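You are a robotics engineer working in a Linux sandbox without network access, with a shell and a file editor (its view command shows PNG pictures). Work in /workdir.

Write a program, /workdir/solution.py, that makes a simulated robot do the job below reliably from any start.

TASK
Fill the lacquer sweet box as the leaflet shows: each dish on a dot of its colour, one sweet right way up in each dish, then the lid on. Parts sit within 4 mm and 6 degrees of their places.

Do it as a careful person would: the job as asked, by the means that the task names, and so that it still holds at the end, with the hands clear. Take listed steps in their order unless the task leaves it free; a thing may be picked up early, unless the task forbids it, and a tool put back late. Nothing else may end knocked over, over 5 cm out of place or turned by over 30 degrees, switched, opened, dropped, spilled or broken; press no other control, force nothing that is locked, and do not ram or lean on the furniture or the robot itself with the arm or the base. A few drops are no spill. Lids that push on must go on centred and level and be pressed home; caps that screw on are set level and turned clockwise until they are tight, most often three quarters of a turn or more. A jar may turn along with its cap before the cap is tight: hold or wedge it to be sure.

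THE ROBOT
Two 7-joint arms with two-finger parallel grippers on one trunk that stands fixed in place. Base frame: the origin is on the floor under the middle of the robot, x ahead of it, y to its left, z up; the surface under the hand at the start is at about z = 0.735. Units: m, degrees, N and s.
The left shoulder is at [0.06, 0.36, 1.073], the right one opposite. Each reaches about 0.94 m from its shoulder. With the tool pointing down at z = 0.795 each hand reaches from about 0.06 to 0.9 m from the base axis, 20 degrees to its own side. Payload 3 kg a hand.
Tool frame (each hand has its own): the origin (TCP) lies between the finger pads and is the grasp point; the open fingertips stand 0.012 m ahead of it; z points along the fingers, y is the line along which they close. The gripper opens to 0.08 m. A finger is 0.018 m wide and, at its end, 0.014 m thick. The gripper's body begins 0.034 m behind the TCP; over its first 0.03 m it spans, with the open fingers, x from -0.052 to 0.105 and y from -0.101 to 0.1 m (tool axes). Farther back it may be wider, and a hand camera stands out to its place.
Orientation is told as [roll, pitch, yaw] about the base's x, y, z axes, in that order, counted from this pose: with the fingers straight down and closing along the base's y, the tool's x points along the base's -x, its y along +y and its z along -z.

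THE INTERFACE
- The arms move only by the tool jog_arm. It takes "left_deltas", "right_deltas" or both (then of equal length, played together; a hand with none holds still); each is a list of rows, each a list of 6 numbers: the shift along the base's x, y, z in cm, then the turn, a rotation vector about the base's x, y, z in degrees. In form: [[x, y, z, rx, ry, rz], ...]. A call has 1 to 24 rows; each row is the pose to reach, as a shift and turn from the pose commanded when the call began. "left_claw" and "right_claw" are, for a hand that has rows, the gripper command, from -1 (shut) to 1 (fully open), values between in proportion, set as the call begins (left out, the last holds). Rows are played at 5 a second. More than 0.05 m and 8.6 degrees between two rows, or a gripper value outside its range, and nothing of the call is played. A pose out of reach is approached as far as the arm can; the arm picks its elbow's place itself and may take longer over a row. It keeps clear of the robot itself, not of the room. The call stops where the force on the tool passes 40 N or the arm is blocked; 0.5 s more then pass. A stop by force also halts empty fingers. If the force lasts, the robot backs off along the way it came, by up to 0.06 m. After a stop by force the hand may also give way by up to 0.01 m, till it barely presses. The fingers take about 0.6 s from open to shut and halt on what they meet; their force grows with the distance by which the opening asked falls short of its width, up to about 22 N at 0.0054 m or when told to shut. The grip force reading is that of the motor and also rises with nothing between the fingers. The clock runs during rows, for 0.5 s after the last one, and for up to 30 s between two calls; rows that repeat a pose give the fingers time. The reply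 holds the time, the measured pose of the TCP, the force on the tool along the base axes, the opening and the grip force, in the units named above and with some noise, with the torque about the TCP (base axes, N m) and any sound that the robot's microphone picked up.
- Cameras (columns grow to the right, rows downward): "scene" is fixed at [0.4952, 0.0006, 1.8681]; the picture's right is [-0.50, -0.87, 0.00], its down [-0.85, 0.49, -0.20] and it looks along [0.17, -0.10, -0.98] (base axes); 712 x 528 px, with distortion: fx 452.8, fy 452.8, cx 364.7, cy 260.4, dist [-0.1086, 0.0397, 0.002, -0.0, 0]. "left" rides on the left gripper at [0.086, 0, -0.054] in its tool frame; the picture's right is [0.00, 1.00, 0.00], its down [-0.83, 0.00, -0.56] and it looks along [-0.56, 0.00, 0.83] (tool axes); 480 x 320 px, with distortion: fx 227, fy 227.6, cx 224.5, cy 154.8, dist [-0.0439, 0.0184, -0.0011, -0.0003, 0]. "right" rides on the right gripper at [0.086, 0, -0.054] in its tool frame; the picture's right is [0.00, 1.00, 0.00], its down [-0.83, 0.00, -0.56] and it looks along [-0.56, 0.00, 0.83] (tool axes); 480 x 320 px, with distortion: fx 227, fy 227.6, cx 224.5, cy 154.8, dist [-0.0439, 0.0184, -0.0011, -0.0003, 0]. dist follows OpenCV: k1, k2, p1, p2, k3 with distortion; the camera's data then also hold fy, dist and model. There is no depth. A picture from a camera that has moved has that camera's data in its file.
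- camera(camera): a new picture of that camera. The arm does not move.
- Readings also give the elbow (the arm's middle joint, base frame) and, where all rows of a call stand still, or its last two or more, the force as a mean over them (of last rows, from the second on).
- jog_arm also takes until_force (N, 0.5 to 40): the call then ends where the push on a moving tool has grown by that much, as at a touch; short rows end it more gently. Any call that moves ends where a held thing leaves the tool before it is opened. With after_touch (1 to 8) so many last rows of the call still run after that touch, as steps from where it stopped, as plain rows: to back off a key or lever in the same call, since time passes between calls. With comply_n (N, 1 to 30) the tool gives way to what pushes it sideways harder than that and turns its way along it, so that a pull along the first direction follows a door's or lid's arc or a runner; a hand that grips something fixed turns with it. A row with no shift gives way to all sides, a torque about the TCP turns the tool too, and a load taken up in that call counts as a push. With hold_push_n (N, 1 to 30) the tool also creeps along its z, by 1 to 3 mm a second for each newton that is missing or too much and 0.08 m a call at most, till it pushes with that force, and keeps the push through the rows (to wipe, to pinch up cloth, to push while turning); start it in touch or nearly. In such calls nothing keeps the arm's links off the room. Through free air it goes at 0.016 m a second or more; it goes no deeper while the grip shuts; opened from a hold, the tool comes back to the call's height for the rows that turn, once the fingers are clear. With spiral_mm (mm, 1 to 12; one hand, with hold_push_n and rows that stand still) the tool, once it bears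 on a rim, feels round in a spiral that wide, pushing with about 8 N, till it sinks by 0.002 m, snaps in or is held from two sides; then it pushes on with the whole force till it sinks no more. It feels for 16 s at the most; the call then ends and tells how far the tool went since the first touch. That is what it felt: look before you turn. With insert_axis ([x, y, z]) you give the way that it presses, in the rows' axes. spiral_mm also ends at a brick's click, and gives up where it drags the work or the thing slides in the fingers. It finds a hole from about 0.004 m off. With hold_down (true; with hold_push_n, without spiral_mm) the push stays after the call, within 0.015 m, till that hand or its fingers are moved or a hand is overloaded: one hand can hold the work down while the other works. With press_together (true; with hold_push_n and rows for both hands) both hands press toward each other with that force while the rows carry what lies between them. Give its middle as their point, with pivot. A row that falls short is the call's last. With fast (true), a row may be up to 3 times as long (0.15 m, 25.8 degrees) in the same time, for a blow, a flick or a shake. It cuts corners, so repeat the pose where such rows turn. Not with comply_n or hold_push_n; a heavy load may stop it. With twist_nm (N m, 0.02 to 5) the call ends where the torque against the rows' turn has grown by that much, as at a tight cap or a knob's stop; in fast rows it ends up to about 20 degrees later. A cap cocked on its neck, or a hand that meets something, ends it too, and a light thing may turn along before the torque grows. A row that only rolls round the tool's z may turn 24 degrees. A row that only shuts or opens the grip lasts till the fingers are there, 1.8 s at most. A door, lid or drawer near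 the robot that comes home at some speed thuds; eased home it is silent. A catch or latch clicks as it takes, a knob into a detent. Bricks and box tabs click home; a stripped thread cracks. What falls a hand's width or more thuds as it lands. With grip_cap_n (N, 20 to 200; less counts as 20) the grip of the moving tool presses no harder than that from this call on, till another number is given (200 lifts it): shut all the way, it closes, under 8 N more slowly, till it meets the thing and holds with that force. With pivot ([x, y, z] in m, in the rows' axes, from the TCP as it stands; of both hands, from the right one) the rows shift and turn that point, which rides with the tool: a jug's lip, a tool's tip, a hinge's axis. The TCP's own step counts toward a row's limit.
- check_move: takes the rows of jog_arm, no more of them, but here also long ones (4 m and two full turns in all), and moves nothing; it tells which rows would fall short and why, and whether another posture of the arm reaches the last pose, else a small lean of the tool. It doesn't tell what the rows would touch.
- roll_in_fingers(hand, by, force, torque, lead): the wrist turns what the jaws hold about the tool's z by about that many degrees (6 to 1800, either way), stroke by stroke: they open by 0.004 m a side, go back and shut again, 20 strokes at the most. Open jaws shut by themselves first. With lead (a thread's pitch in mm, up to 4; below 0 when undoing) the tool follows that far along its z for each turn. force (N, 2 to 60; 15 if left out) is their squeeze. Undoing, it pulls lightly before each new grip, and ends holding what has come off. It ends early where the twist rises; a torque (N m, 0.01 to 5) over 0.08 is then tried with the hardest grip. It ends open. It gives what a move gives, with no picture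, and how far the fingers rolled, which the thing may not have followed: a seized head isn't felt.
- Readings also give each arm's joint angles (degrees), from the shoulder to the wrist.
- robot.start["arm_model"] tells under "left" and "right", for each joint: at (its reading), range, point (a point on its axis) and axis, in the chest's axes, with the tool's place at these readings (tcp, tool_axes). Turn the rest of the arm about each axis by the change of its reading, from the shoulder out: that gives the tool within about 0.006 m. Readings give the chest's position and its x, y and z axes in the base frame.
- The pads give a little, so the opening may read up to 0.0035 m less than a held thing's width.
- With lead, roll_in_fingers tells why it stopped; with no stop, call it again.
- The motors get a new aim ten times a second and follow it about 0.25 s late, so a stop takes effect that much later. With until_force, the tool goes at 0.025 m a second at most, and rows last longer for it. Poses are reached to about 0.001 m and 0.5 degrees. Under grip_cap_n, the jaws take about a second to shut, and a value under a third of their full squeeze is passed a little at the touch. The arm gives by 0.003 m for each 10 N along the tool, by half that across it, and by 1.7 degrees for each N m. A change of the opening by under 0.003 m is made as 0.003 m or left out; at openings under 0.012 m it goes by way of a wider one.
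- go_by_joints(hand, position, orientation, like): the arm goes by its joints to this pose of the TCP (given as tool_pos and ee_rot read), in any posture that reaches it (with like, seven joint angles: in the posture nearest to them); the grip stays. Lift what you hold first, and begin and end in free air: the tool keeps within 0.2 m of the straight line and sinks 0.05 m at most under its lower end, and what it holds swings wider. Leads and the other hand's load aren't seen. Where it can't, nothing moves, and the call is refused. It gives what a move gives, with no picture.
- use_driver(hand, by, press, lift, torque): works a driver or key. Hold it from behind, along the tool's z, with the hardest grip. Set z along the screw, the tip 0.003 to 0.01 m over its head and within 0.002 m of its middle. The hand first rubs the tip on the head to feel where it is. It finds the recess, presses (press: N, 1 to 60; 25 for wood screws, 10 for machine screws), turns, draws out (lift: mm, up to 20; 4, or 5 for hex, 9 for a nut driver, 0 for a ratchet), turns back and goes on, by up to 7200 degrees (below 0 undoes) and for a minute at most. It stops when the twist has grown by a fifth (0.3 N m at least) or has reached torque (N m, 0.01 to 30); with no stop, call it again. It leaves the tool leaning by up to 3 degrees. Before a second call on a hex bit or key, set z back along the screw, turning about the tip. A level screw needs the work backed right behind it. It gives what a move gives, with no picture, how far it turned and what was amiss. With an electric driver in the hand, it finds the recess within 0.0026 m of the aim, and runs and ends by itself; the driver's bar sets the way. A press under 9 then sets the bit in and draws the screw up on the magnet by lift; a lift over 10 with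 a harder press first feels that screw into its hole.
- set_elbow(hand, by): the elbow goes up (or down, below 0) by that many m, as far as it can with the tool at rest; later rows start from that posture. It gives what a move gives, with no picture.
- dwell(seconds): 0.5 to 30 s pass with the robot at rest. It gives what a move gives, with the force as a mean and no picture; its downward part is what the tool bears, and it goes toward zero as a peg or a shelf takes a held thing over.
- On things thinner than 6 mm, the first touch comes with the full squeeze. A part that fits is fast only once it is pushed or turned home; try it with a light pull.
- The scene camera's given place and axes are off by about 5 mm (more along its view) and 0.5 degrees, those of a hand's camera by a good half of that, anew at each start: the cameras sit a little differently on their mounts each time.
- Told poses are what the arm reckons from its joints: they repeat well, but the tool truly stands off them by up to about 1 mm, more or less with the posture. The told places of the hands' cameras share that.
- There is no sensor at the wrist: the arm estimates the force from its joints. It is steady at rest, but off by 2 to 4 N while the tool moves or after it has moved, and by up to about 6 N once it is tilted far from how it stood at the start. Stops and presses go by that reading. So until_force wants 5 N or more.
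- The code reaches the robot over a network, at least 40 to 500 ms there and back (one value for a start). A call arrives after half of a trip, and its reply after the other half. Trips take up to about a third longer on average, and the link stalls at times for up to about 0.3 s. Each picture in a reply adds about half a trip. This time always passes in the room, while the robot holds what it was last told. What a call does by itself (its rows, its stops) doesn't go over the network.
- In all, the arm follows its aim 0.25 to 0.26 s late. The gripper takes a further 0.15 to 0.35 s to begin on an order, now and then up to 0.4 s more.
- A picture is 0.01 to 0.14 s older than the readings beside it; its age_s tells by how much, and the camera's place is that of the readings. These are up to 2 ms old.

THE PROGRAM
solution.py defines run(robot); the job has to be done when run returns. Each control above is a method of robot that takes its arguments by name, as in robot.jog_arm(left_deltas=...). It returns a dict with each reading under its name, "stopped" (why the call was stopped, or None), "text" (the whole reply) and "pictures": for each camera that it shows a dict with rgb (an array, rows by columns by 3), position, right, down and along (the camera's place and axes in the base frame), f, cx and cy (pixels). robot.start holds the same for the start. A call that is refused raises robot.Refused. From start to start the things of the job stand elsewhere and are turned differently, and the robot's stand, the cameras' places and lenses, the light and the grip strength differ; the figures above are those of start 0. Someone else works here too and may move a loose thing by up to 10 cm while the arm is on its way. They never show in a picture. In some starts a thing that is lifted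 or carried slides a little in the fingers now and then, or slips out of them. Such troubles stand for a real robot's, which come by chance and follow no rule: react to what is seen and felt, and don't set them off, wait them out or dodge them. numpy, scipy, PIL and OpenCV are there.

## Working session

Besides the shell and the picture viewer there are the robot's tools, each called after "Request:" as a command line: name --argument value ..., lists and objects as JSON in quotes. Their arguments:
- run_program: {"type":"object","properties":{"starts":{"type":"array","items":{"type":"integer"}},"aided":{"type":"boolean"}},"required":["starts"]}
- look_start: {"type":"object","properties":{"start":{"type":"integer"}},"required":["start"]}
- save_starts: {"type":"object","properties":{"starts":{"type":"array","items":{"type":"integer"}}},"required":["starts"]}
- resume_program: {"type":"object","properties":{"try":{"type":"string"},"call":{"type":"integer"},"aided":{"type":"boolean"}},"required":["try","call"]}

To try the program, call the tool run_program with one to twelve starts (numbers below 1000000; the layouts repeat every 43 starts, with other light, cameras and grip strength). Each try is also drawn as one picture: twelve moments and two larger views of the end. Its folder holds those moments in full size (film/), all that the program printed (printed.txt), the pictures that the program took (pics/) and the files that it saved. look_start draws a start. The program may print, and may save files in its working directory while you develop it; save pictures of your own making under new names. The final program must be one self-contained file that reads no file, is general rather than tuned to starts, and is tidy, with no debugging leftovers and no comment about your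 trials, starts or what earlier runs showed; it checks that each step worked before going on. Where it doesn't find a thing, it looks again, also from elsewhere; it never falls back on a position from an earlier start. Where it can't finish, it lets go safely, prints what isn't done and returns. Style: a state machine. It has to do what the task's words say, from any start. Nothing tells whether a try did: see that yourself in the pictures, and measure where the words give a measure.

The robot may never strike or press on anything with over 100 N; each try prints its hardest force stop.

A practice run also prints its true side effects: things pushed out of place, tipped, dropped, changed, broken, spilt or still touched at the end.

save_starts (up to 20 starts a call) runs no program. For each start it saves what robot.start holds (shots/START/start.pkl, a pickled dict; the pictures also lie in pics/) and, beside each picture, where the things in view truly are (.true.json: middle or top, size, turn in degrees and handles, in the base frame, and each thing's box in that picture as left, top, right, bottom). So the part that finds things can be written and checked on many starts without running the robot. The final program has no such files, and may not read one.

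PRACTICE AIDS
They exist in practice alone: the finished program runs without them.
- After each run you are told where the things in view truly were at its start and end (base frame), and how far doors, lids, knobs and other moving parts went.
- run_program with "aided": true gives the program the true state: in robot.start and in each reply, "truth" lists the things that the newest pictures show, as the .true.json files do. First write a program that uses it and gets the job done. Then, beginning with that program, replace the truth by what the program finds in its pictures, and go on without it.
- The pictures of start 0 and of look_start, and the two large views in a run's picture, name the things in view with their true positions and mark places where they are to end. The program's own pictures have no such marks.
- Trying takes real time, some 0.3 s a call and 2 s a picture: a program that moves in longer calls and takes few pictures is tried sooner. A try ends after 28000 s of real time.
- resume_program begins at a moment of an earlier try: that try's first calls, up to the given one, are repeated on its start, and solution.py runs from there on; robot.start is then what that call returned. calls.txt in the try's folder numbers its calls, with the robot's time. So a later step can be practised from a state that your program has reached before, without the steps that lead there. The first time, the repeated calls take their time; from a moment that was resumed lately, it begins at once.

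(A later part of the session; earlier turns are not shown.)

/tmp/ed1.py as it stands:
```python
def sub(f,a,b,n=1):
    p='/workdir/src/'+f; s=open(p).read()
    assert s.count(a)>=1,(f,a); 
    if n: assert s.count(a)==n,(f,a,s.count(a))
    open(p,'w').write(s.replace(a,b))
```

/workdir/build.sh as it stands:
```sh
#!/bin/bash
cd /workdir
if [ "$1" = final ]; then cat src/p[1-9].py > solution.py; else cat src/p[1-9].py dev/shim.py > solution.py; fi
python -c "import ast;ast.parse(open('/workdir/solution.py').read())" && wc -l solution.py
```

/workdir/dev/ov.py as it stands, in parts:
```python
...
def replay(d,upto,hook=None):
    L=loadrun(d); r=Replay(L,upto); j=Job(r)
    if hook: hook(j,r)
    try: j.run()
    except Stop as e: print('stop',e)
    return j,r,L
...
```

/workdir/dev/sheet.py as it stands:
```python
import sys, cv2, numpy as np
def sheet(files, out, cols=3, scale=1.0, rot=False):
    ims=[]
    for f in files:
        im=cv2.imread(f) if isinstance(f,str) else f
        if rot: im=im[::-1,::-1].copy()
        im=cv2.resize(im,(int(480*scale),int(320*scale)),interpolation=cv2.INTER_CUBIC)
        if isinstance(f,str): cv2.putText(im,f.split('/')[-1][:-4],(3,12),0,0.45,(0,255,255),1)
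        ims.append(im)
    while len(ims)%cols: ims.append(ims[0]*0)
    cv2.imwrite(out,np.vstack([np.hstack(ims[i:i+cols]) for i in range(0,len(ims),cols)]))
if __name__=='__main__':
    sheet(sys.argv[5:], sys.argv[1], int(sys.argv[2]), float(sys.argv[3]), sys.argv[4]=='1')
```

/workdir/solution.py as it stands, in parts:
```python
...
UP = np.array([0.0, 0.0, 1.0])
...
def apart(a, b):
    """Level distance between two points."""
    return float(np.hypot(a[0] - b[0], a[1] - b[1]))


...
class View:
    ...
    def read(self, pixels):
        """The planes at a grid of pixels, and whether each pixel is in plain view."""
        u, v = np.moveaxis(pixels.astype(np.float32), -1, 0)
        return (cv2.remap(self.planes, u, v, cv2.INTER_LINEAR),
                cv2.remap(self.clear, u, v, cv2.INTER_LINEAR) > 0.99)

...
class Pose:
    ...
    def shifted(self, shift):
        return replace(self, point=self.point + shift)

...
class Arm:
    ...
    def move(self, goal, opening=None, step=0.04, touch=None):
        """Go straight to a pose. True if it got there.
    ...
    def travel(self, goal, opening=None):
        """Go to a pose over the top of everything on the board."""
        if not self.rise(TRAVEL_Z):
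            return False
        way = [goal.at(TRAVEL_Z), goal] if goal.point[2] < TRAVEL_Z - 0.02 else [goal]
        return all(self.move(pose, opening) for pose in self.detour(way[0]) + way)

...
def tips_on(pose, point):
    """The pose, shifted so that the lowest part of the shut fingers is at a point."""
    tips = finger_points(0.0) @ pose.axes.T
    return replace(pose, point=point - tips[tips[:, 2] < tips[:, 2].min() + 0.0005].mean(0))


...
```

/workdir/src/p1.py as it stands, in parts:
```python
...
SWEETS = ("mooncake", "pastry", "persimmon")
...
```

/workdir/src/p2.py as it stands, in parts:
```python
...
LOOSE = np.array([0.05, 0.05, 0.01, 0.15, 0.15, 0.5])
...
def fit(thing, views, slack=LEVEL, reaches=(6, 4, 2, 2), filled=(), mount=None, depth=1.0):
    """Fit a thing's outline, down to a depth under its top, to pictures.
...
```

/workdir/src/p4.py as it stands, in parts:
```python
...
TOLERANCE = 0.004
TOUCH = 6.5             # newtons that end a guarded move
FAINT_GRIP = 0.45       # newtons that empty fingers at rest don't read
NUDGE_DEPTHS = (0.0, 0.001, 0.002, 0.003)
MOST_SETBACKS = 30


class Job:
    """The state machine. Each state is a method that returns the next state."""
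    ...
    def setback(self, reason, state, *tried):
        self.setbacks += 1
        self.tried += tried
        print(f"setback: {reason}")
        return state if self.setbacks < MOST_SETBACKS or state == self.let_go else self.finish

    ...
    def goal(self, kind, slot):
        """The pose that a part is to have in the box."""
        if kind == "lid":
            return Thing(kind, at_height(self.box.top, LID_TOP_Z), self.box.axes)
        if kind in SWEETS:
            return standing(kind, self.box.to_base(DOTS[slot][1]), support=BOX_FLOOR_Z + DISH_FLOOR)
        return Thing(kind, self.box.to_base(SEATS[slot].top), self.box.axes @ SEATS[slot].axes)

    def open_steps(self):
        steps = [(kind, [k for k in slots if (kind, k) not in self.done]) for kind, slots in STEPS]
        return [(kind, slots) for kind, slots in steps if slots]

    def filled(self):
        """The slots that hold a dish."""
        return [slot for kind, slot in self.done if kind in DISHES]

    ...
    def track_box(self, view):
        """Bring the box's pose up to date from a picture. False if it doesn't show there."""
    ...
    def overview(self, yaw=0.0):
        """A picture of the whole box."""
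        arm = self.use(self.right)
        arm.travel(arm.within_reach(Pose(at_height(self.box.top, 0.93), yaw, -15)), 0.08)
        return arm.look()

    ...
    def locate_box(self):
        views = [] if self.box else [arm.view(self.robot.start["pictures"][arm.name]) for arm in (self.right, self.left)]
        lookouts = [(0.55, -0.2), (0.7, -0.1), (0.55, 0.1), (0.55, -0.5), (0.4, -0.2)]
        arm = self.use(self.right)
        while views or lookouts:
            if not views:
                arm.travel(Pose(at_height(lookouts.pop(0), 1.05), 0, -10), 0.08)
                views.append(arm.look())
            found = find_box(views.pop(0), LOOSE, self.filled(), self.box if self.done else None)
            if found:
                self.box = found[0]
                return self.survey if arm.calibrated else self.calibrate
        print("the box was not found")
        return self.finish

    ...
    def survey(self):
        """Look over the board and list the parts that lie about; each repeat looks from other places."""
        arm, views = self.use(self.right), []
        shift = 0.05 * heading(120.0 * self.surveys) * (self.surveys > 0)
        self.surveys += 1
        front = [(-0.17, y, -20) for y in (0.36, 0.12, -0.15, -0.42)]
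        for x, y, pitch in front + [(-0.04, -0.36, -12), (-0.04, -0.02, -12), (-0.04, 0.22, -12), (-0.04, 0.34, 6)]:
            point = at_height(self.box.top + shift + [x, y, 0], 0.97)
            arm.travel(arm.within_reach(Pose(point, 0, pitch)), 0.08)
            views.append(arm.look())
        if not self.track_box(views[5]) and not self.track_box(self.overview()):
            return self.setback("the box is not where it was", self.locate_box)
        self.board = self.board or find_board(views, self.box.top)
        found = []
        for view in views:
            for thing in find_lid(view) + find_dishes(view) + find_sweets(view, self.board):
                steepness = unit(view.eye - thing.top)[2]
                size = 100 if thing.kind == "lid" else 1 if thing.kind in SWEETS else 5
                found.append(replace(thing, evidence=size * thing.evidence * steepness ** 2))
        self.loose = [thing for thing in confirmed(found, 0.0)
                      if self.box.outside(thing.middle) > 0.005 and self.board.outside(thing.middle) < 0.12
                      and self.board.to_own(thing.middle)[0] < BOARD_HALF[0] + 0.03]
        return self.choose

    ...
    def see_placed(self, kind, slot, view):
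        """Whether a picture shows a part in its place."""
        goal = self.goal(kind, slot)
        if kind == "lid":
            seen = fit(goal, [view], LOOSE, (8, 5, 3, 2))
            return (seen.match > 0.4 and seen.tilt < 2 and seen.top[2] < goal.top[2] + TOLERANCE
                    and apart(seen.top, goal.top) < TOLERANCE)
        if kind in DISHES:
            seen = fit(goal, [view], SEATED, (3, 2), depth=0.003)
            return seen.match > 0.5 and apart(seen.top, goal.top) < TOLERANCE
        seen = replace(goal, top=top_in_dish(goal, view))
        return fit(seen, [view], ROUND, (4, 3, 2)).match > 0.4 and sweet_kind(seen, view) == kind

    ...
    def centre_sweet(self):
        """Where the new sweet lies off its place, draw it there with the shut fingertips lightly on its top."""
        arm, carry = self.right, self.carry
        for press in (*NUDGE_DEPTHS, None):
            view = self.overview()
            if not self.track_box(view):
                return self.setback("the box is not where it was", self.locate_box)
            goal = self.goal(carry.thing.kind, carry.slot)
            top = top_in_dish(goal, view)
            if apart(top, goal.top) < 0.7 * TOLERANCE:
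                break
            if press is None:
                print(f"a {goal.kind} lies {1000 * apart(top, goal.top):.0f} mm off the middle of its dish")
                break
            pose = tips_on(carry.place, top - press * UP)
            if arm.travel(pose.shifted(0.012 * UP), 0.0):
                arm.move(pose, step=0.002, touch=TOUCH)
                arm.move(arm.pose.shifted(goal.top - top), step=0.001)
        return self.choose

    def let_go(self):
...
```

```bash
cd /workdir; cat src/p2.py
```

```text
# ---------------------------------------------------------------- pictures

# A picture is split into three planes: tint (green against magenta, blind to
# wood, white and black), warmth (red against blue, blind to shade) and light.
TINT, WARMTH, LIGHT = np.eye(3)
ANY_CONTRAST = np.zeros(3)
COLOUR = {"yellow": TINT, "green": TINT, "pink": -TINT, "box": -TINT, "lid": -TINT}


class View:
    """A hand camera's picture with the pose of the tool that carried it."""

    def __init__(self, picture, tcp, tool, opening, mount):
        rgb = np.asarray(picture["rgb"], np.float32)
        red, green, blue = rgb[..., 0], rgb[..., 1], rgb[..., 2]
        total = red + green + blue
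        self.planes = np.dstack([green - 0.55 * red - 0.45 * blue,
                                 200 * (red - blue) / (total + 30), total / 10])
        self.focus = np.array([picture["f"], picture.get("fy", picture["f"])])
        self.centre = np.array([picture["cx"], picture["cy"]])
        self.distortion = picture.get("dist", [0.0] * 5)[:4]
        self.tcp, self.tool = tcp, tool
        self.set_mount(*mount)
        self.clear = np.ones(total.shape, np.float32)
        for side in (-1, 1):
            pad = product((-0.012, 0.012), (-0.003, 0.018), (-0.012, 0.016))
            shank = [*product((-0.012, 0.012), (-0.003, 0.018), (-0.006,)),
                     *product((-0.016, 0.016), (0.012, 0.055), (-0.045,))]
            for block in (list(pad), shank):
                self.hide(tcp + ((np.array(block) + [0, opening / 2, 0]) * [1, side, 1]) @ tool.T)

    def set_mount(self, place, axes):
        self.eye, self.axes = self.tcp + self.tool @ place, self.tool @ axes

    def project(self, points):
        q = (points - self.eye) @ self.axes
        xy = np.clip(q[..., :2] / np.maximum(q[..., 2:], 1e-3), -2.5, 2.5)
        x, y = xy[..., 0], xy[..., 1]
        k1, k2, p1, p2 = self.distortion
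        r = x * x + y * y
        gain = 1 + k1 * r + k2 * r * r
        bent = np.stack([x * gain + 2 * p1 * x * y + p2 * (r + 2 * x * x),
                         y * gain + 2 * p2 * x * y + p1 * (r + 2 * y * y)], -1)
        return bent * self.focus + self.centre

    def hide(self, points):
        """Leave out the part of the picture that lies behind these points' hull."""
        cv2.fillConvexPoly(self.clear, cv2.convexHull(self.project(points).astype(np.int32)), 0)

    def without(self, things):
        """This picture, less what these things cover."""
        view = copy(self)
        view.clear = self.clear.copy()
        for thing in things:
            view.hide(thing.hull())
        return view

    def read(self, pixels):
        """The planes at a grid of pixels, and whether each pixel is in plain view."""
        u, v = np.moveaxis(pixels.astype(np.float32), -1, 0)
        return (cv2.remap(self.planes, u, v, cv2.INTER_LINEAR),
                cv2.remap(self.clear, u, v, cv2.INTER_LINEAR) > 0.99)

    def find_edges(self, points, along, outward, colour, reach):
        """Look across each outline point for the step in colour that belongs to it."""
        pixels = self.project(points)
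        tangent = unit(self.project(points + 2e-4 * along) - pixels)
        normal = tangent[:, ::-1] * [1, -1]
        normal *= np.sign(((self.project(points + 2e-4 * outward) - pixels) * normal).sum(1))[:, None]
        offsets = np.arange(-reach - 2, reach + 2.1, 0.5)
        lines = pixels[:, None] + offsets[:, None] * normal[:, None]
        profile, clear = self.read(lines)
        for side in (-1, 1):
            profile += self.read(lines + side * tangent[:, None])[0]
        steps = (profile[:, :-2] - profile[:, 2:]) / 3
        strength = np.where(colour.any(1)[:, None], (steps * colour[:, None]).sum(2),
                            np.linalg.norm(steps, axis=2))
        strength = cv2.GaussianBlur(strength, (7, 1), 1.0)
        offsets = offsets[1:-1]
        nearness = 1 - 0.3 * (offsets / (reach + 1)) ** 2
        best = np.argmax((strength * nearness)[:, 2:-2], 1) + 2
        before, peak, after = (strength[np.arange(len(best)), best + k] for k in (-1, 0, 1))
        shift = offsets[best] + 0.25 * (before - after) / np.minimum(before - 2 * peak + after, -1e-6)
        clear = clear.all(1)
        found = clear & (peak > 2.0) & (peak >= before) & (peak >= after)
        return pixels + shift[:, None] * normal, normal, found, clear


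# An outline is an array of rows: point, direction along the edge, direction out
# of the coloured side, and the colour of that side.

def line(start, end, outward, colour, spacing):
    count = max(4, int(np.linalg.norm(end - start) / spacing))
    points = start + np.linspace(0.08, 0.92, count)[:, None] * (end - start)
    return np.hstack([points, np.tile([*unit(end - start), *outward, *colour], (count, 1))])


def circle(middle, radius, colour, count=20):
    angles = np.arange(count) * 360 / count
    return np.hstack([middle + radius * heading(angles), heading(angles + 90), heading(angles),
                      np.tile(colour, (count, 1))])


def walls_outline(kind, eye):
    shape, colour, height = SHAPE[kind], COLOUR[kind], HEIGHT[kind]
    spacing = 0.002 if kind in DISHES else 0.004
    rim, inner = shape.corners(), shape.corners(shape.wall)
    foot = shape.corners(TAPER[kind], -height)
    slope = (shape.normals @ eye - shape.distances) / max(eye[2], 0.01)
    hidden = slope < TAPER[kind] / height + 0.02
    rows = []
    for k, normal in enumerate(shape.normals):
        j = (k + 1) % len(rim)
        if shape.wall:
            rows.append(line(inner[k], inner[j], -normal, colour, spacing))
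        if hidden[k]:
            rows.append(line(rim[k], rim[j], normal, colour, spacing))
        elif slope[k] > 0.3 and kind != "box":
            rows.append(line(foot[k], foot[j], normal, colour, spacing))
            for corner, other, neighbour in ((k, j, k - 1), (j, k, j)):
                if hidden[neighbour]:
                    rows.append(line(foot[corner], rim[corner], unit(rim[corner] - rim[other]),
                                     colour, spacing))
    return rows


def across(sight, count):
    """A ring of unit vectors square to a line of sight."""
    toward = unit(sight)
    first = unit(np.cross(toward, [1.0, 0.01, 0.0]))
    return heading(np.arange(count) * 360 / count) @ [first, np.cross(toward, first), toward]


def sweet_outline(kind, eye):
    radius, half = RADIUS[kind], HEIGHT[kind] / 2
    sight = eye + half * UP
    toward, round_about = unit(sight), across(sight, 48)
    outward = unit(round_about + toward * radius / np.linalg.norm(sight))
    rounding = np.where(outward[:, 2:] > 0, *ROUNDING[kind])
    points = ((radius - rounding) * unit(outward * [1, 1, 0]) + rounding * outward
              + ((half - rounding) * np.sign(outward[:, 2:]) - half) * UP)
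    colour = ANY_CONTRAST if kind == "pastry" else WARMTH - 0.5 * TINT
    rows = [np.hstack([points, np.cross(toward, round_about), outward, np.tile(colour, (48, 1))])]
    if kind == "pastry":
        rows.append(circle(0.0006 * UP, 0.0046, -TINT, 32))
    return rows


def contents_outline(eye, filled):
    """The box's dots, or in the filled slots the dishes' rims, as far as an eye sees them."""
    rows = []
    for slot, (seat, (colour, place)) in enumerate(zip(SEATS, DOTS)):
        if slot in filled:
            shape = SHAPE[colour]
            corners = seat.to_base(shape.corners(shape.wall))
            rows += [line(corners[k], corners[(k + 1) % len(corners)], -seat.axes @ normal, COLOUR[colour], 0.004)
                     for k, normal in enumerate(shape.normals)]
        else:
            rows.append(circle(place - DOT_DEPTH * UP, DOT_RADIUS, COLOUR[colour]))
    rows = np.vstack(rows)
    points = rows[:, :3]
    rays = (eye - points) / (eye - points)[:, 2:]
    seen = SHAPE["box"].outside(points - rays * points[:, 2:]) < -SHAPE["box"].wall
    for slot in filled:
        seen &= (points[:, 2] > -DOT_DEPTH) | (SEATS[slot].outside(points + rays * (DOT_DEPTH - SEAT_DEPTH)) > 0)
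    return rows[seen]


def outline(kind, eye, filled=()):
    """The edges that a thing shows to an eye, in the thing's own frame."""
    if kind in SWEETS:
        return np.vstack(sweet_outline(kind, eye))
    if kind == "board":
        corners = SHAPE[kind].corners()
        return np.vstack([line(corners[k], corners[(k + 1) % 4], normal, WARMTH, 0.01)
                          for k, normal in enumerate(SHAPE[kind].normals)])
    rows = walls_outline(kind, eye)
    if kind == "lid":
        rows += [circle(np.zeros(3), 0.0968, TINT, 72), circle(np.zeros(3), 0.0948, -TINT, 72)]
        rows += [circle(0.062 * heading(angle), 0.0043, TINT, 10) for angle in SIX]
    if kind == "box":
        rows.append(contents_outline(eye, filled))
    return np.vstack(rows)


# How far a fit may move a pose: x, y, z, and the turns about them in radians.
LEVEL = np.array([0.05, 0.05, 0.0, 0.0, 0.0, 0.5])
LOOSE = np.array([0.05, 0.05, 0.01, 0.15, 0.15, 0.5])
UPRIGHT = np.array([0.05, 0.05, 0.005, 0.0, 0.0, 0.5])
ROUND = np.array([0.05, 0.05, 0.0003, 0.0, 0.0, 0.0])
SEATED = np.array([0.001, 0.001, 0.0, 0.0, 0.0, 0.02])
GRIPPED = np.array([0.003, 0.003, 0.0003, 0.0, 0.0, 0.05])
HANGING = np.array([0.002, 0.002, 0.004, 0.0, 0.0, 0.0])
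FIXED = np.zeros(6)
MOUNT = np.array([0.005, 0.005, 0.005, 0.01, 0.01, 0.01])
BLUR = 0.3      # pixels by which blur may widen all coloured areas


def fit(thing, views, slack=LEVEL, reaches=(6, 4, 2, 2), filled=(), mount=None, depth=1.0):
    """Fit a thing's outline, down to a depth under its top, to pictures.

    With a mount, fit the camera's mount too and return both.
    """
    slack = np.r_[slack, np.zeros(6) if mount is None else MOUNT, BLUR]
    free = np.flatnonzero(slack)

    def posed(x):
        new_mount = mount and (mount[0] + x[6:9], turned(x[9:12]) @ mount[1])
        for view in views if mount else ():
            view.set_mount(*new_mount)
        return Thing(thing.kind, thing.top + x[:3], turned(x[3:6]) @ thing.axes), new_mount

    def misses(x):
        guess = posed(x)[0]
        return np.concatenate([((view.project(guess.to_base(points)) - edge) * normal).sum(1)
                               for view, points, edge, normal in pairs]) + x[12]

    x = np.zeros(13)
    for reach in reaches:
        guess, pairs, in_view, total = posed(x)[0], [], 0, 0
        for view in views:
            rows = outline(thing.kind, guess.to_own(view.eye), filled)
            rows = rows[rows[:, 2] > -depth]
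            edge, normal, found, clear = view.find_edges(
                guess.to_base(rows[:, :3]), rows[:, 3:6] @ guess.axes.T,
                rows[:, 6:9] @ guess.axes.T, rows[:, 9:], reach)
            pairs.append((view, rows[found, :3], edge[found], normal[found]))
            in_view, total = in_view + clear.sum(), total + len(rows)
        for _ in range(4):
            miss = misses(x)
            slopes = np.stack([(misses(x + 1e-6 * np.eye(13)[k]) - miss) / 1e-6 for k in free], 1)
            weighted = slopes.T / (1 + (miss / max(0.5, reach / 3)) ** 2)
            prior = slack[free] ** -2.0
            x[free] -= np.linalg.solve(weighted @ slopes + np.diag(prior), weighted @ miss + prior * x[free])
    miss = misses(x)
    result, new_mount = posed(x)
    result.match = float((np.abs(miss) < (1.6 if thing.kind in SWEETS else 1.0)).sum() / max(in_view, 1))
    result.shown = in_view / total
    result.evidence = result.match * in_view
    return (result, new_mount) if mount else result


# ---------------------------------------------------------------- finding things

class Plan:
    """Pictures laid onto a level plane, as a map of square cells."""

    def __init__(self, views, middle, half, z, cell):
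        self.cell = cell
        x, y = (middle[k] + np.arange(-half[k], half[k], cell) for k in (0, 1))
        self.points = np.stack([*np.meshgrid(x, y, indexing="ij"), np.full((len(x), len(y)), z)], -1)
        self.planes = np.zeros(self.points.shape, np.float32)
        self.clear = np.zeros(self.points.shape[:2], bool)
        for view in views:
            planes, clear = view.read(view.project(self.points))
            self.planes[clear] = planes[clear]
            self.clear |= clear
        self.tint, self.warmth, self.light = np.moveaxis(self.planes, -1, 0)

    def stencil(self, half):
        """Offsets of the cells of a square stencil from its middle."""
        steps = np.arange(-int(half / self.cell), int(half / self.cell) + 1) * self.cell
        return np.stack([*np.meshgrid(steps, steps, indexing="ij"), np.zeros((len(steps),) * 2)], -1)

    def contrast(self, values, plus, minus):
        """Mean of the values under one mask less their mean under another, at each cell."""
        kernel = (plus / plus.sum() - minus / minus.sum()).astype(np.float32)
        return cv2.filter2D((values * self.clear).astype(np.float32), -1, kernel,
                            borderType=cv2.BORDER_CONSTANT)

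    def peaks(self, score, least, spacing, most):
        score = score.copy()
        for _ in range(most):
            cell = np.unravel_index(np.argmax(score), score.shape)
            if score[cell] < least:
                return
            yield cell
            score[np.linalg.norm(self.points - self.points[cell], axis=-1) < spacing] = -np.inf

    def match_shape(self, kind, values, plus, minus, yaws, least, most):
        """Poses where the values are high in one band round the outline and low in another."""
        shape = SHAPE[kind]
        size = np.linalg.norm(shape.corners(), axis=1).max()
        offsets = self.stencil(size + max(minus[1], 0) + self.cell)
        scores = []
        for yaw in yaws:
            beyond = shape.outside(offsets @ about("z", yaw))
            scores.append(self.contrast(values, *((beyond >= low) & (beyond <= high)
                                                  for low, high in (plus, minus))))
        scores = np.array(scores)
        return [Thing(kind, self.points[cell], about("z", yaws[scores[:, cell[0], cell[1]].argmax()]))
                for cell in self.peaks(scores.max(0), least, 0.7 * size, most)]


def confirmed(things, least):
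    """The things that their pictures bear out, best first, one to a place."""
    kept = []
    for thing in sorted(things, key=lambda t: -t.evidence):
        if (thing.match > least and thing.shown > 0.45
                and all(other.outside(thing.middle) > 0.008 for other in kept)):
            kept.append(thing)
    return kept


def search_plan(view, z, cell):
    """A plan of the part of a level plane that a picture shows best."""
    ahead = view.axes[:, 2] * (z - view.eye[2]) / min(view.axes[2, 2], -0.3)
    half = np.clip(1.1 * np.linalg.norm(ahead), 0.18, 0.45)
    return Plan([view], view.eye + ahead, (half, half), z, cell)


def find_box(view, slack, filled, former=None):
    """The box by its red rim; its former pose, or else its dots, tell which way round it is."""
    plan = search_plan(view, BOARD_Z + HEIGHT["box"], 0.003)
    guesses = plan.match_shape("box", np.clip(-plan.tint / 30, 0, 1), (-0.005, 0.0), (-0.02, -0.01),
                               np.arange(-30, 30, 4.0), 0.2, 2)
    fits = []
    for guess in guesses:
        rim = fit(guess, [view], reaches=(8, 5, 3), depth=0.003)
        yaws = (wrap(rim.yaw, 60, former.yaw),) if former else (rim.yaw, rim.yaw + 60)
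        fits += [fit(standing("box", rim.top, yaw), [view], slack, filled=filled) for yaw in yaws]
    return [standing("box", box.top, box.yaw) for box in confirmed(fits, 0.4)[:1]]


def find_lid(view, support=BOARD_Z):
    plan = search_plan(view, support + HEIGHT["lid"], 0.004)
    guesses = plan.match_shape("lid", np.clip(-plan.tint / 25, 0, 1), (-0.04, 0.0), (0.008, 0.02),
                               np.arange(-30, 30, 5.0), 0.35, 2)
    return confirmed([fit(guess, [view], reaches=(12, 8, 4, 2, 2)) for guess in guesses], 0.38)[:1]


def find_board(views, near):
    plan = Plan(views, near, (0.45, 0.75), BOARD_Z, 0.01)
    guess = plan.match_shape("board", np.clip(plan.warmth / 20, 0, 1), (-0.03, 0.0), (0.005, 0.03),
                             np.arange(-30, 31, 2.0), -np.inf, 1)[0]
    return fit(guess, views, reaches=(14, 8, 4, 3))


def find_dishes(view, kinds=DISHES, slack=LEVEL, support=BOARD_Z):
    plan = search_plan(view, support + HEIGHT["pink"], 0.002)
    guesses = []
    for kind in kinds:
        values = np.clip(plan.planes @ COLOUR[kind] / 16, -0.3, 1)
        guesses += plan.match_shape(kind, values, (-0.003, 0.0), (-0.011, -0.006),
                                    np.arange(0, SYMMETRY[kind], 6.0), 0.15, 6)
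    fits = [fit(guess, [view], slack) for guess in guesses]
    return confirmed([dish for dish in fits if dish.shown > 0.65], 0.55)


def sweet_kind(sweet, view):
    """Tell by its colours which sweet, if any, lies in this one's place."""
    disc = np.sqrt(np.linspace(0.01, 1, 16))[:, None, None] * across(view.eye - sweet.middle, 32)
    planes, clear = view.read(view.project(sweet.middle + 0.016 * disc))
    if clear.mean() < 0.8:
        return None
    tint, warmth, light = planes[clear].T
    hue = tint / (light + 3)
    if 6 < np.median(warmth) < 36 and -0.1 < np.median(hue) < 0.35 and np.percentile(hue, 2) < -0.3:
        return "pastry"
    if np.median(warmth) > 42 and -0.8 < np.median(hue) < -0.1:
        # a persimmon's calyx is a dull spot on its top
        steps = np.linspace(-0.007, 0.007, 15)
        top = view.read(view.project(sweet.to_base(np.dstack(np.meshgrid(steps, steps, 0.0)))))[0]
        dullest = cv2.blur(top[..., 1] * (top[..., 2] + 3), (5, 5))[2:-2, 2:-2].min()
        return "persimmon" if dullest < 0.6 * np.median(warmth * (light + 3)) else "mooncake"
    return None


def top_in_dish(goal, view):
    """The middle of a sweet's top near its goal: a pastry's dot, a persimmon's calyx, a mooncake's face."""
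    plan = Plan([view], goal.top, (0.045, 0.045), goal.top[2], 0.0005)
    orange = plan.warmth * (plan.light + 3)
    values, inner, edge, outer = {"pastry": (-plan.tint, 0.0, 0.0046, 0.008),
                                  "persimmon": (-orange, 0.0, 0.009, 0.014),
                                  "mooncake": (orange, 0.018, 0.0208, 0.024)}[goal.kind]
    radius = np.linalg.norm(plan.stencil(outer), axis=-1)
    score = plan.contrast(values, (radius >= inner) & (radius < edge), (radius >= edge) & (radius < outer))
    score[np.linalg.norm(plan.points - goal.top, axis=-1) > 0.018] = -np.inf
    return plan.points[np.unravel_index(score.argmax(), score.shape)]


def resting_poses(kind, point, board):
    """How a sweet may lie near a point: on the board, aslant on its edge, or on the table."""
    shape = SHAPE["board"]
    beyond = shape.normals @ board.to_own(point) - shape.distances
    overhang, outward = beyond.max(), board.axes @ shape.normals[beyond.argmax()]
    poses = []
    if overhang < 0.012:
        poses.append(standing(kind, point))
    if -0.004 < overhang < 0.03:
        axes = turned(np.cross(UP, outward) * np.arctan2(0.007, np.clip(overhang, 0.009, 0.019)))
        middle = at_height(point, TABLE_Z + 0.007 + HEIGHT[kind] / 2)
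        poses.append(Thing(kind, middle + axes[:, 2] * HEIGHT[kind] / 2, axes))
    if overhang > 0.012:
        poses.append(standing(kind, point, support=TABLE_Z))
    return poses


def mark_of(sweet):
    """The point that a sweet is found by: a pastry's red dot, or else its middle."""
    return sweet.top if sweet.kind == "pastry" else sweet.middle


def fit_sweet(kind, point, views, board, slack=ROUND):
    """The sweet whose mark shows at this point in the last picture."""
    fits, eye = [], views[-1].eye
    for pose in resting_poses(kind, point, board):
        mark = mark_of(pose)
        pose.top += eye + (point - eye) * (mark[2] - eye[2]) / (point[2] - eye[2]) - mark
        fits.append(fit(pose, views, slack, (10, 6, 3, 2)))

    def merit(sweet):
        overhang = board.outside(sweet.middle)
        low, high = ((0.003, 0.022) if sweet.tilt > 5 else
                     (-1.0, 0.003) if sweet.top[2] - HEIGHT[kind] > TABLE_Z + 0.006 else (0.017, 1.0))
        return sweet.match - 50 * max(low - overhang, overhang - high, 0.0)

    return max(fits, key=merit)


def find_sweets(view, board, slack=ROUND):
    plan = search_plan(view, BOARD_Z + 0.012, 0.002)
    radius = np.linalg.norm(plan.stencil(0.038), axis=-1)
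    hue = plan.tint / (plan.light + 3)
    orange = np.clip((plan.warmth - 12 * hue - 42) / 12, 0, 1) * (hue > -0.9) * (hue < 0.1)
    score = plan.contrast(orange, radius < 0.02, (radius > 0.03) & (radius < 0.038))
    marks = [("persimmon", plan.points[cell]) for cell in plan.peaks(score, 0.25, 0.035, 12)]
    plan = search_plan(view, BOARD_Z + HEIGHT["pastry"], 0.0015)
    radius = np.linalg.norm(plan.stencil(0.015), axis=-1)
    ring = (radius > 0.009) & (radius < 0.015)
    red = np.clip(-plan.tint / (plan.light + 3), 0, 1)
    score = plan.contrast(red, radius < 0.004, ring)
    score -= 4 * cv2.filter2D(red, -1, ring.astype(np.float32) / ring.sum())
    marks += [("pastry", plan.points[cell]) for cell in plan.peaks(score, 0.3, 0.035, 8)]
    found = []
    for guess, point in marks:
        if apart(point, view.eye) > 1.25 * (view.eye[2] - point[2]):
            continue
        sweet = fit_sweet(guess, point, [view], board, slack)
        kind = sweet_kind(sweet, view)
        if kind == "mooncake" and guess == "persimmon":
            found.append(fit_sweet(kind, sweet.middle, [view], board, slack))
        elif kind == guess:
            found.append(sweet)
    return confirmed(found, 0.45)
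```

```bash
cd /workdir; cp -r src /tmp/src_bak_036; cat /tmp/ed1.py; cat dev/ov.py; cat dev/rl.py; cat dev/shim.py; ls runs | tail -14
```

```text
def sub(f,a,b,n=1):
    p='/workdir/src/'+f; s=open(p).read()
    assert s.count(a)>=1,(f,a); 
    if n: assert s.count(a)==n,(f,a,s.count(a))
    open(p,'w').write(s.replace(a,b))
from rl import *
exec(src())
from sheet import sheet
def replay(d,upto,hook=None):
    L=loadrun(d); r=Replay(L,upto); j=Job(r)
    if hook: hook(j,r)
    try: j.run()
    except Stop as e: print('stop',e)
    return j,r,L
def state_at(L,n):
    s=dict(L['start'])
    for e in L['log'][:n]:
        if e['call']!='camera' and 'reply' in e: s.update(e['reply'])
    return s
def view_at(L,n,mount,cam='right'):
    s=state_at(L,n); p=dict(L['log'][n-1]['reply']['pictures'][cam],rgb=rgb(L,n,cam))
    return View(p,np.array(s[cam+'_tool_pos']),Rotation.from_euler('xyz',s[cam+'_ee_rot'],degrees=True).as_matrix()@DOWNWARD,s[cam+'_opening'],mount)
def draw(L,n,view,things,cam='right',k=2,filled=(),reach=2):
    im=cv2.resize(rgb(L,n,cam)[...,::-1],None,fx=k,fy=k,interpolation=cv2.INTER_CUBIC)
    m=cv2.resize(view.clear,None,fx=k,fy=k)<0.5; im[m]=im[m]*0.6+[40,0,0]
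    for t in things:
        rows=outline(t.kind,t.to_own(view.eye),filled)
        e,nn,found,clear=view.find_edges(t.to_base(rows[:,:3]),rows[:,3:6]@t.axes.T,rows[:,6:9]@t.axes.T,rows[:,9:],reach)
        P=view.project(t.to_base(rows[:,:3])); miss=np.abs(((P-e)*nn).sum(1))
        for p,f,c,ms in zip(P,found,clear,miss):
            col=(128,128,128) if not c else (0,0,255) if not f else (0,255,0) if ms<1 else (0,165,255)
            cv2.circle(im,tuple(((p+0.5)*k-0.5).round().astype(int).tolist()),1,col,-1)
    cv2.putText(im,str(n),(3,15),0,0.6,(0,255,255),1)
    return im
def _desc(t): return ''
import sys,os; os.environ['OMP_NUM_THREADS']='1'; os.environ['OPENBLAS_NUM_THREADS']='1'
import pickle,glob,numpy as np,cv2
np.set_printoptions(suppress=True,linewidth=200,precision=2)
def loadrun(d):
    d=d if d.startswith('/') else glob.glob(f'/workdir/runs/{d}')[0]
    L=pickle.load(open(d+'/log.pkl','rb')); L['dir']=d
    fs=sorted((f for f in glob.glob(d+'/pics/*.png') if not os.path.basename(f).startswith('000_')),key=lambda f:int(os.path.basename(f).split('_')[0]))
    ns=[i+1 for i,e in enumerate(L['log']) if e['call']=='camera']; L['files']=dict(zip(ns[::-1],fs[::-1])); return L
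def rgb(L,n,cam): return cv2.imread(L['files'][n] if n else f"{L['dir']}/pics/000_{cam}.png")[...,::-1].copy()
def src(): return ''.join(open(f).read() for f in sorted(glob.glob('/workdir/src/p[1-9].py')))
class Stop(Exception): pass
class Replay:
    class Refused(Exception): pass
    def __init__(s,L,upto=10**9):
        s.L=L; s.n=0; s.upto=upto; s.start=s.fill(L['start'],0)
    def fill(s,r,n):
        r=dict(r); r['pictures']={c:dict(p,rgb=rgb(s.L,n,c)) for c,p in r['pictures'].items()}; return r
    def __getattr__(s,name):
        def f(**kw):
            if s.n>=min(s.upto,len(s.L['log'])): raise Stop()
            e=s.L['log'][s.n]; s.n+=1
            if e['call']!=name: raise Stop(f'mismatch at {s.n}: {name} vs {e["call"]}')
            if 'refused' in e: raise s.Refused(e['refused'])
            return s.fill(e['reply'],s.n)
        return f


# ======== dev shim
import sys as _sys, pickle as _pickle, time as _time, traceback as _tb
_KIND={'pink fan dish':'pink','green fan dish':'green','yellow six-sided dish':'yellow','mooncake':'mooncake','white pastry':'pastry','dried persimmon':'persimmon','lacquer lid':'lid','lacquer sweet box':'box','sweet box board':'board'}
_S={'truth':None,'n':0,'short':[]}
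def _desc(t):
    if t is None: return 'None'
    s=f'{t.kind} {np.round(t.top,4).tolist()} yaw {t.yaw:.1f} tilt {t.tilt:.1f} m {t.match:.2f} sh {t.shown:.2f}'
    T=_S['truth']
    if T:
        T=T['things'] if isinstance(T,dict) else T
        c=[q for q in T if _KIND.get(q['name'])==t.kind and 'centre' in q]
        if c:
            q=min(c,key=lambda q:apart(q['centre'],t.middle))
            s+=f" | true {q['centre']} yaw {q.get('yaw')} tilt {q.get('tilt')} err {np.round(1000*(t.middle-np.array(q['centre'])),1).tolist()}"
    return s
def _hook():
    def state(name):
        f=getattr(Job,name)
        def g(self,*a,**k):
            t0=_time.process_time(); print(f'== {name} (call {_S["n"]})'); r=f(self,*a,**k)
            if name=='choose' and self.carry:
                c=self.carry; print(f'   plan {c.arm.name} {c.grip.name} {_desc(c.thing)} -> slot {c.slot} {np.round(c.goal.top,3).tolist()} pick {np.round(c.pick.angles,0).tolist()} place {np.round(c.place.angles,0).tolist()} cost {c.cost:.0f} cpu {_time.process_time()-t0:.1f}')
            if name=='survey':
                for t in self.loose: print('   loose',_desc(t))
                if self.board: print('   board',_desc(self.board))
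            if name in('calibrate','locate_box') and self.box: print('   box',_desc(self.box),'mount',np.round(self.right.mount[0]*1000,1).tolist())
            return r
        setattr(Job,name,g)
    for n in [n for n,f in vars(Job).items() if callable(f) and n in _STATES]: state(n)
    def report(name):
        f=getattr(Job,name)
        def g(self,*a,**k):
            r=f(self,*a,**k)
            if name=='track_box': print('   track_box',r,_desc(self.box))
            elif isinstance(r,Thing) or r is None: print('  ',name,_desc(r))
            else: print('  ',name,r)
            return r
        setattr(Job,name,g)
    for n in _REPORTS:
        if hasattr(Job,n): report(n)
    sb=Job.setback
    def setback(self,reason,*a,**k):
        _S['short'].append(f'{_S["n"]}:{reason}'); return sb(self,reason,*a,**k)
    Job.setback=setback
_STATES='centre_sweet drag locate_box calibrate survey choose approach grasp set_down seat_dish drop_sweet put_lid inspect let_go finish review nudge put_back audit'.split()
_REPORTS='sight check_hand track_box'.split()
_run=run
def run(robot):
    log=[]; real=_sys.stdout; _sys.stdout=open('out.txt','w'); _hook()
    def strip(r):
        e={k:v for k,v in r.items() if k!='pictures'}
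        e['pictures']={n:{k:v for k,v in p.items() if k!='rgb'} for n,p in (r.get('pictures') or {}).items()}
        return e
    _S['truth']=robot.start.get('truth')
    class P:
        Refused=robot.Refused; start=robot.start
        def __getattr__(s,name):
            def f(**kw):
                _S['n']+=1
                try: r=getattr(robot,name)(**kw)
                except robot.Refused as e:
                    log.append(dict(call=name,kw=kw,refused=str(e))); print(f'{_S["n"]} {name} REFUSED {e}'); raise
                log.append(dict(call=name,kw=kw,reply=strip(r)))
                if name=='camera':
                    _S['truth']=r.get('truth'); print(f'{_S["n"]} camera {kw["camera"]}')
                else:
                    h='left' if 'left_deltas' in kw or kw.get('hand')=='left' else 'right'
                    print(f'{_S["n"]} t={r.get("clock")} {h[0]} {r.get(h+"_tool_pos")} {r.get(h+"_ee_rot")} F{r.get(h+"_ft_force")} o={r.get(h+"_opening")} g={r.get(h+"_finger_force")}'+(f' STOP {r["stopped"][:90]}' if r.get('stopped') else '')+(' SOUND '+str(r.get('sound')) if r.get('sound') else ''))
                    _S['clock']=r.get('clock')
                return r
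            return f
    err=''
    try: _run(P())
    except Exception: err=_tb.format_exc(); print(err)
    _sys.stdout.close(); _sys.stdout=real
    _pickle.dump(dict(start=strip(robot.start),log=log),open('log.pkl','wb'))
    print(f'calls {_S["n"]} clock {_S.get("clock")} cpu {_time.process_time():.0f}', '; '.join(_S['short'])[:600], [l.strip() for l in open('out.txt') if l.startswith('not done')], err[-400:])
034_start22
035_start26
036_start0
036_start22
036_start23
036_start26
036_start27
036_start3
036_start34
036_start37
036_start38
036_start39
036_start41
036_start66
```

```bash
cd /workdir/dev; cat > fp.py <<'EOF'
from ov import *
import sys,io,contextlib
def go(d):
    res=[]
    def hook(j,r):
        tb=Job.see_placed; seen=set()
        def sp(self,kind,slot,view):
            if id(view) not in seen and kind!='lid':
                seen.add(id(view)); keep.append(view)
                for k,slots in self.open_steps():
                    for s in slots:
                        if k=='lid': continue
                        if k in SWEETS and s not in self.filled(): continue
                        res.append((k,s,bool(tb(self,k,s,view)),r.n))
            return tb(self,kind,slot,view)
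        j.see_placed=sp.__get__(j)
    keep=[]
    with contextlib.redirect_stdout(io.StringIO()) as f: j,r,L=replay(d,10**9,hook)
    print(d,r.n,len(L['log']),len(res),[x for x in res if x[2]],flush=True)
for s in sys.argv[1:]: go('036_start'+s)
EOF
(timeout 550 python fp.py 0 22 23 26 27 3 > /tmp/fp1.txt 2>&1 &  timeout 550 python fp.py 34 37 38 39 41 66 > /tmp/fp2.txt 2>&1; wait); cat /tmp/fp1.txt /tmp/fp2.txt
```

```text
036_start0 517 517 70 []
036_start22 488 488 70 []
036_start23 486 486 70 []
036_start26 481 481 70 []
036_start27 491 491 70 []
036_start3 496 496 70 []
036_start34 427 427 70 []
036_start37 505 505 70 []
036_start38 485 485 70 []
036_start39 452 452 70 []
036_start41 568 568 70 []
036_start66 415 415 70 []
```

```bash
cd /workdir; python - <<'EOF'
exec(open('/tmp/ed1.py').read())
sub('p4.py','''            if apart(top, goal.top) < 0.7 * TOLERANCE:
                break
            if press is None:
                print(f"a {goal.kind} lies {1000 * apart(top, goal.top):.0f} mm off the middle of its dish")
                break
            pose = tips_on(carry.place, top - press * UP)
            if arm.travel(pose.shifted(0.012 * UP), 0.0):
                arm.move(pose, step=0.002, touch=TOUCH)
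                arm.move(arm.pose.shifted(goal.top - top), step=0.001)
        return self.choose
''','''            off = apart(top, goal.top)
            if off < 0.6 * TOLERANCE or press is None:
                break
            pose = tips_on(carry.place, top - press * UP)
            if arm.travel(pose.shifted(0.03 * UP), 0.0):
                if arm.move(pose.shifted(0.008 * UP), step=0.004, touch=TOUCH):
                    arm.move(pose, step=0.002, touch=TOUCH)
                arm.move(arm.pose.shifted(NUDGE_GAIN * (goal.top - top)), step=0.001)
        if off > TOLERANCE:
            print(f"not done: a {goal.kind} lies {1000 * off:.0f} mm off the middle of its dish")
        return self.choose
''')
sub('p4.py','''NUDGE_DEPTHS = (0.0, 0.001, 0.002, 0.003)
''','''NUDGE_DEPTHS = (0.0, 0.001, 0.002, 0.003)
NUDGE_GAIN = 1.2        # a sweet lags behind the fingertips
''')
sub('p4.py','''        if not self.track_box(views[5]) and not self.track_box(self.overview()):
            return self.setback("the box is not where it was", self.locate_box)
''','''        view = self.overview()
        if not self.track_box(view):
            return self.setback("the box is not where it was", self.locate_box)
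        self.done |= {(kind, slot) for kind, slots in self.open_steps()[:1] for slot in slots
                      if self.see_placed(kind, slot, view)}
''')
sub('p4.py','''        """Look over the board and list the parts that lie about; each repeat looks from other places."""''',
'''        """List the parts that lie about and those that are in the box; each repeat looks from other places."""''')
EOF
./build.sh final; awk 'length>120{print FILENAME": "FNR": "length}' src/*.py; python -m pyflakes solution.py 2>&1 | head; grep -n "open(\|import\|truth" solution.py
```

```text
1478 solution.py
src/p4.py: 102: 121
python3.13: No module named pyflakes
6:from copy import copy
7:from dataclasses import dataclass, field, replace
8:from itertools import product
10:import cv2
11:import numpy as np
12:from scipy.spatial.transform import Rotation
```

```bash
cd /workdir; python - <<'EOF'
exec(open('/tmp/ed1.py').read())
sub('p4.py','''        views = [] if self.box else [arm.view(self.robot.start["pictures"][arm.name]) for arm in (self.right, self.left)]
''','''        pictures = self.robot.start["pictures"]
        views = [] if self.box else [arm.view(pictures[arm.name]) for arm in (self.right, self.left)]
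''')
EOF
cd dev; cat > fp2.py <<'EOF'
import rl,glob
rl.src=lambda: ''.join(open(f).read() for f in sorted(glob.glob('/tmp/src_bak_036/p[1-9].py')))
from ov import *
import sys,io,contextlib
def go(d):
    res=[]; ys=[]
    def hook(j,r):
        ov=Job.overview
        def o(self,yaw=0.0):
            view=ov(self,yaw)
            if self.right.calibrated:
                goal=self.goal('lid',0); seen=fit(goal,[view],LOOSE,(8,5,3,2))
                res.append((round(seen.match,2),round(seen.tilt,1),round(1000*(seen.top[2]-goal.top[2]),1),('lid',0) in self.done))
            return view
        j.overview=o.__get__(j)
    with contextlib.redirect_stdout(io.StringIO()) as f: j,r,L=replay(d,10**9,hook)
    print(d,r.n,len(L['log']),'no lid',sorted(x for x in res if not x[3])[-2:],'lid',[x for x in res if x[3]],flush=True)
for s in sys.argv[1:]: go('036_start'+s)
EOF
(timeout 550 python fp2.py 0 22 23 26 27 3 > /tmp/fp1.txt 2>&1 &  timeout 550 python fp2.py 34 37 38 39 41 66 > /tmp/fp2.txt 2>&1; wait); cat /tmp/fp1.txt /tmp/fp2.txt
```

```text
036_start0 517 517 no lid [(0.42, 0.5, np.float64(-14.5), False), (0.43, 0.5, np.float64(-14.5), False)] lid [(0.71, 0.3, np.float64(1.2), True)]
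036_start22 488 488 no lid [(0.47, 0.2, np.float64(-14.2), False), (0.48, 0.2, np.float64(-14.2), False)] lid [(0.79, 0.4, np.float64(1.3), True)]
036_start23 486 486 no lid [(0.47, 0.3, np.float64(-14.7), False), (0.49, 0.1, np.float64(-14.7), False)] lid [(0.72, 0.3, np.float64(1.0), True)]
036_start26 481 481 no lid [(0.48, 0.3, np.float64(-14.3), False), (0.48, 0.6, np.float64(-14.3), False)] lid [(0.82, 0.2, np.float64(0.9), True)]
036_start27 491 491 no lid [(0.42, 0.5, np.float64(-14.3), False), (0.43, 0.5, np.float64(-14.1), False)] lid [(0.83, 0.5, np.float64(1.0), True)]
036_start3 496 496 no lid [(0.39, 0.2, np.float64(-14.1), False), (0.39, 0.3, np.float64(-14.4), False)] lid [(0.68, 0.3, np.float64(1.6), True)]
036_start34 427 427 no lid [(0.48, 0.2, np.float64(-14.4), False), (0.48, 0.2, np.float64(-14.2), False)] lid [(0.8, 0.3, np.float64(0.9), True)]
036_start37 505 505 no lid [(0.48, 0.1, np.float64(-14.5), False), (0.48, 0.1, np.float64(-14.5), False)] lid [(0.83, 0.2, np.float64(1.0), True)]
036_start38 485 485 no lid [(0.46, 0.3, np.float64(-14.8), False), (0.46, 0.3, np.float64(-14.5), False)] lid [(0.57, 0.4, np.float64(1.1), True)]
036_start39 452 452 no lid [(0.41, 0.4, np.float64(-13.9), False), (0.42, 0.3, np.float64(-14.4), False)] lid [(0.68, 0.2, np.float64(1.4), True)]
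036_start41 568 568 no lid [(0.47, 0.3, np.float64(-14.5), False), (0.48, 0.3, np.float64(-14.5), False)] lid [(0.74, 0.4, np.float64(1.1), True)]
036_start66 415 415 no lid [(0.46, 0.5, np.float64(-14.9), False), (0.47, 0.6, np.float64(-14.3), False)] lid [(0.61, 0.4, np.float64(1.2), True)]
```

```bash
cd /workdir; python - <<'EOF'
exec(open('/tmp/ed1.py').read())
sub('p4.py','''            return (seen.match > 0.4 and seen.tilt < 2 and seen.top[2] < goal.top[2] + TOLERANCE
                    and apart(seen.top, goal.top) < TOLERANCE)
''','''            return seen.match > 0.4 and seen.tilt < 2 and np.linalg.norm(seen.top - goal.top) < TOLERANCE
''')
EOF
./build.sh final; sed -n '/def survey/,/def sight/p' src/p4.py
```

```text
1478 solution.py
    def survey(self):
        """List the parts that lie about and those that are in the box; each repeat looks from other places."""
        arm, views = self.use(self.right), []
        shift = 0.05 * heading(120.0 * self.surveys) * (self.surveys > 0)
        self.surveys += 1
        front = [(-0.17, y, -20) for y in (0.36, 0.12, -0.15, -0.42)]
        for x, y, pitch in front + [(-0.04, -0.36, -12), (-0.04, -0.02, -12), (-0.04, 0.22, -12), (-0.04, 0.34, 6)]:
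            point = at_height(self.box.top + shift + [x, y, 0], 0.97)
            arm.travel(arm.within_reach(Pose(point, 0, pitch)), 0.08)
            views.append(arm.look())
        view = self.overview()
        if not self.track_box(view):
            return self.setback("the box is not where it was", self.locate_box)
        self.done |= {(kind, slot) for kind, slots in self.open_steps()[:1] for slot in slots
                      if self.see_placed(kind, slot, view)}
        self.board = self.board or find_board(views, self.box.top)
        found = []
        for view in views:
            for thing in find_lid(view) + find_dishes(view) + find_sweets(view, self.board):
                steepness = unit(view.eye - thing.top)[2]
                size = 100 if thing.kind == "lid" else 1 if thing.kind in SWEETS else 5
                found.append(replace(thing, evidence=size * thing.evidence * steepness ** 2))
        self.loose = [thing for thing in confirmed(found, 0.0)
                      if self.box.outside(thing.middle) > 0.005 and self.board.outside(thing.middle) < 0.12
                      and self.board.to_own(thing.middle)[0] < BOARD_HALF[0] + 0.03]
        return self.choose

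    def sight(self, arm, thing, views):
```

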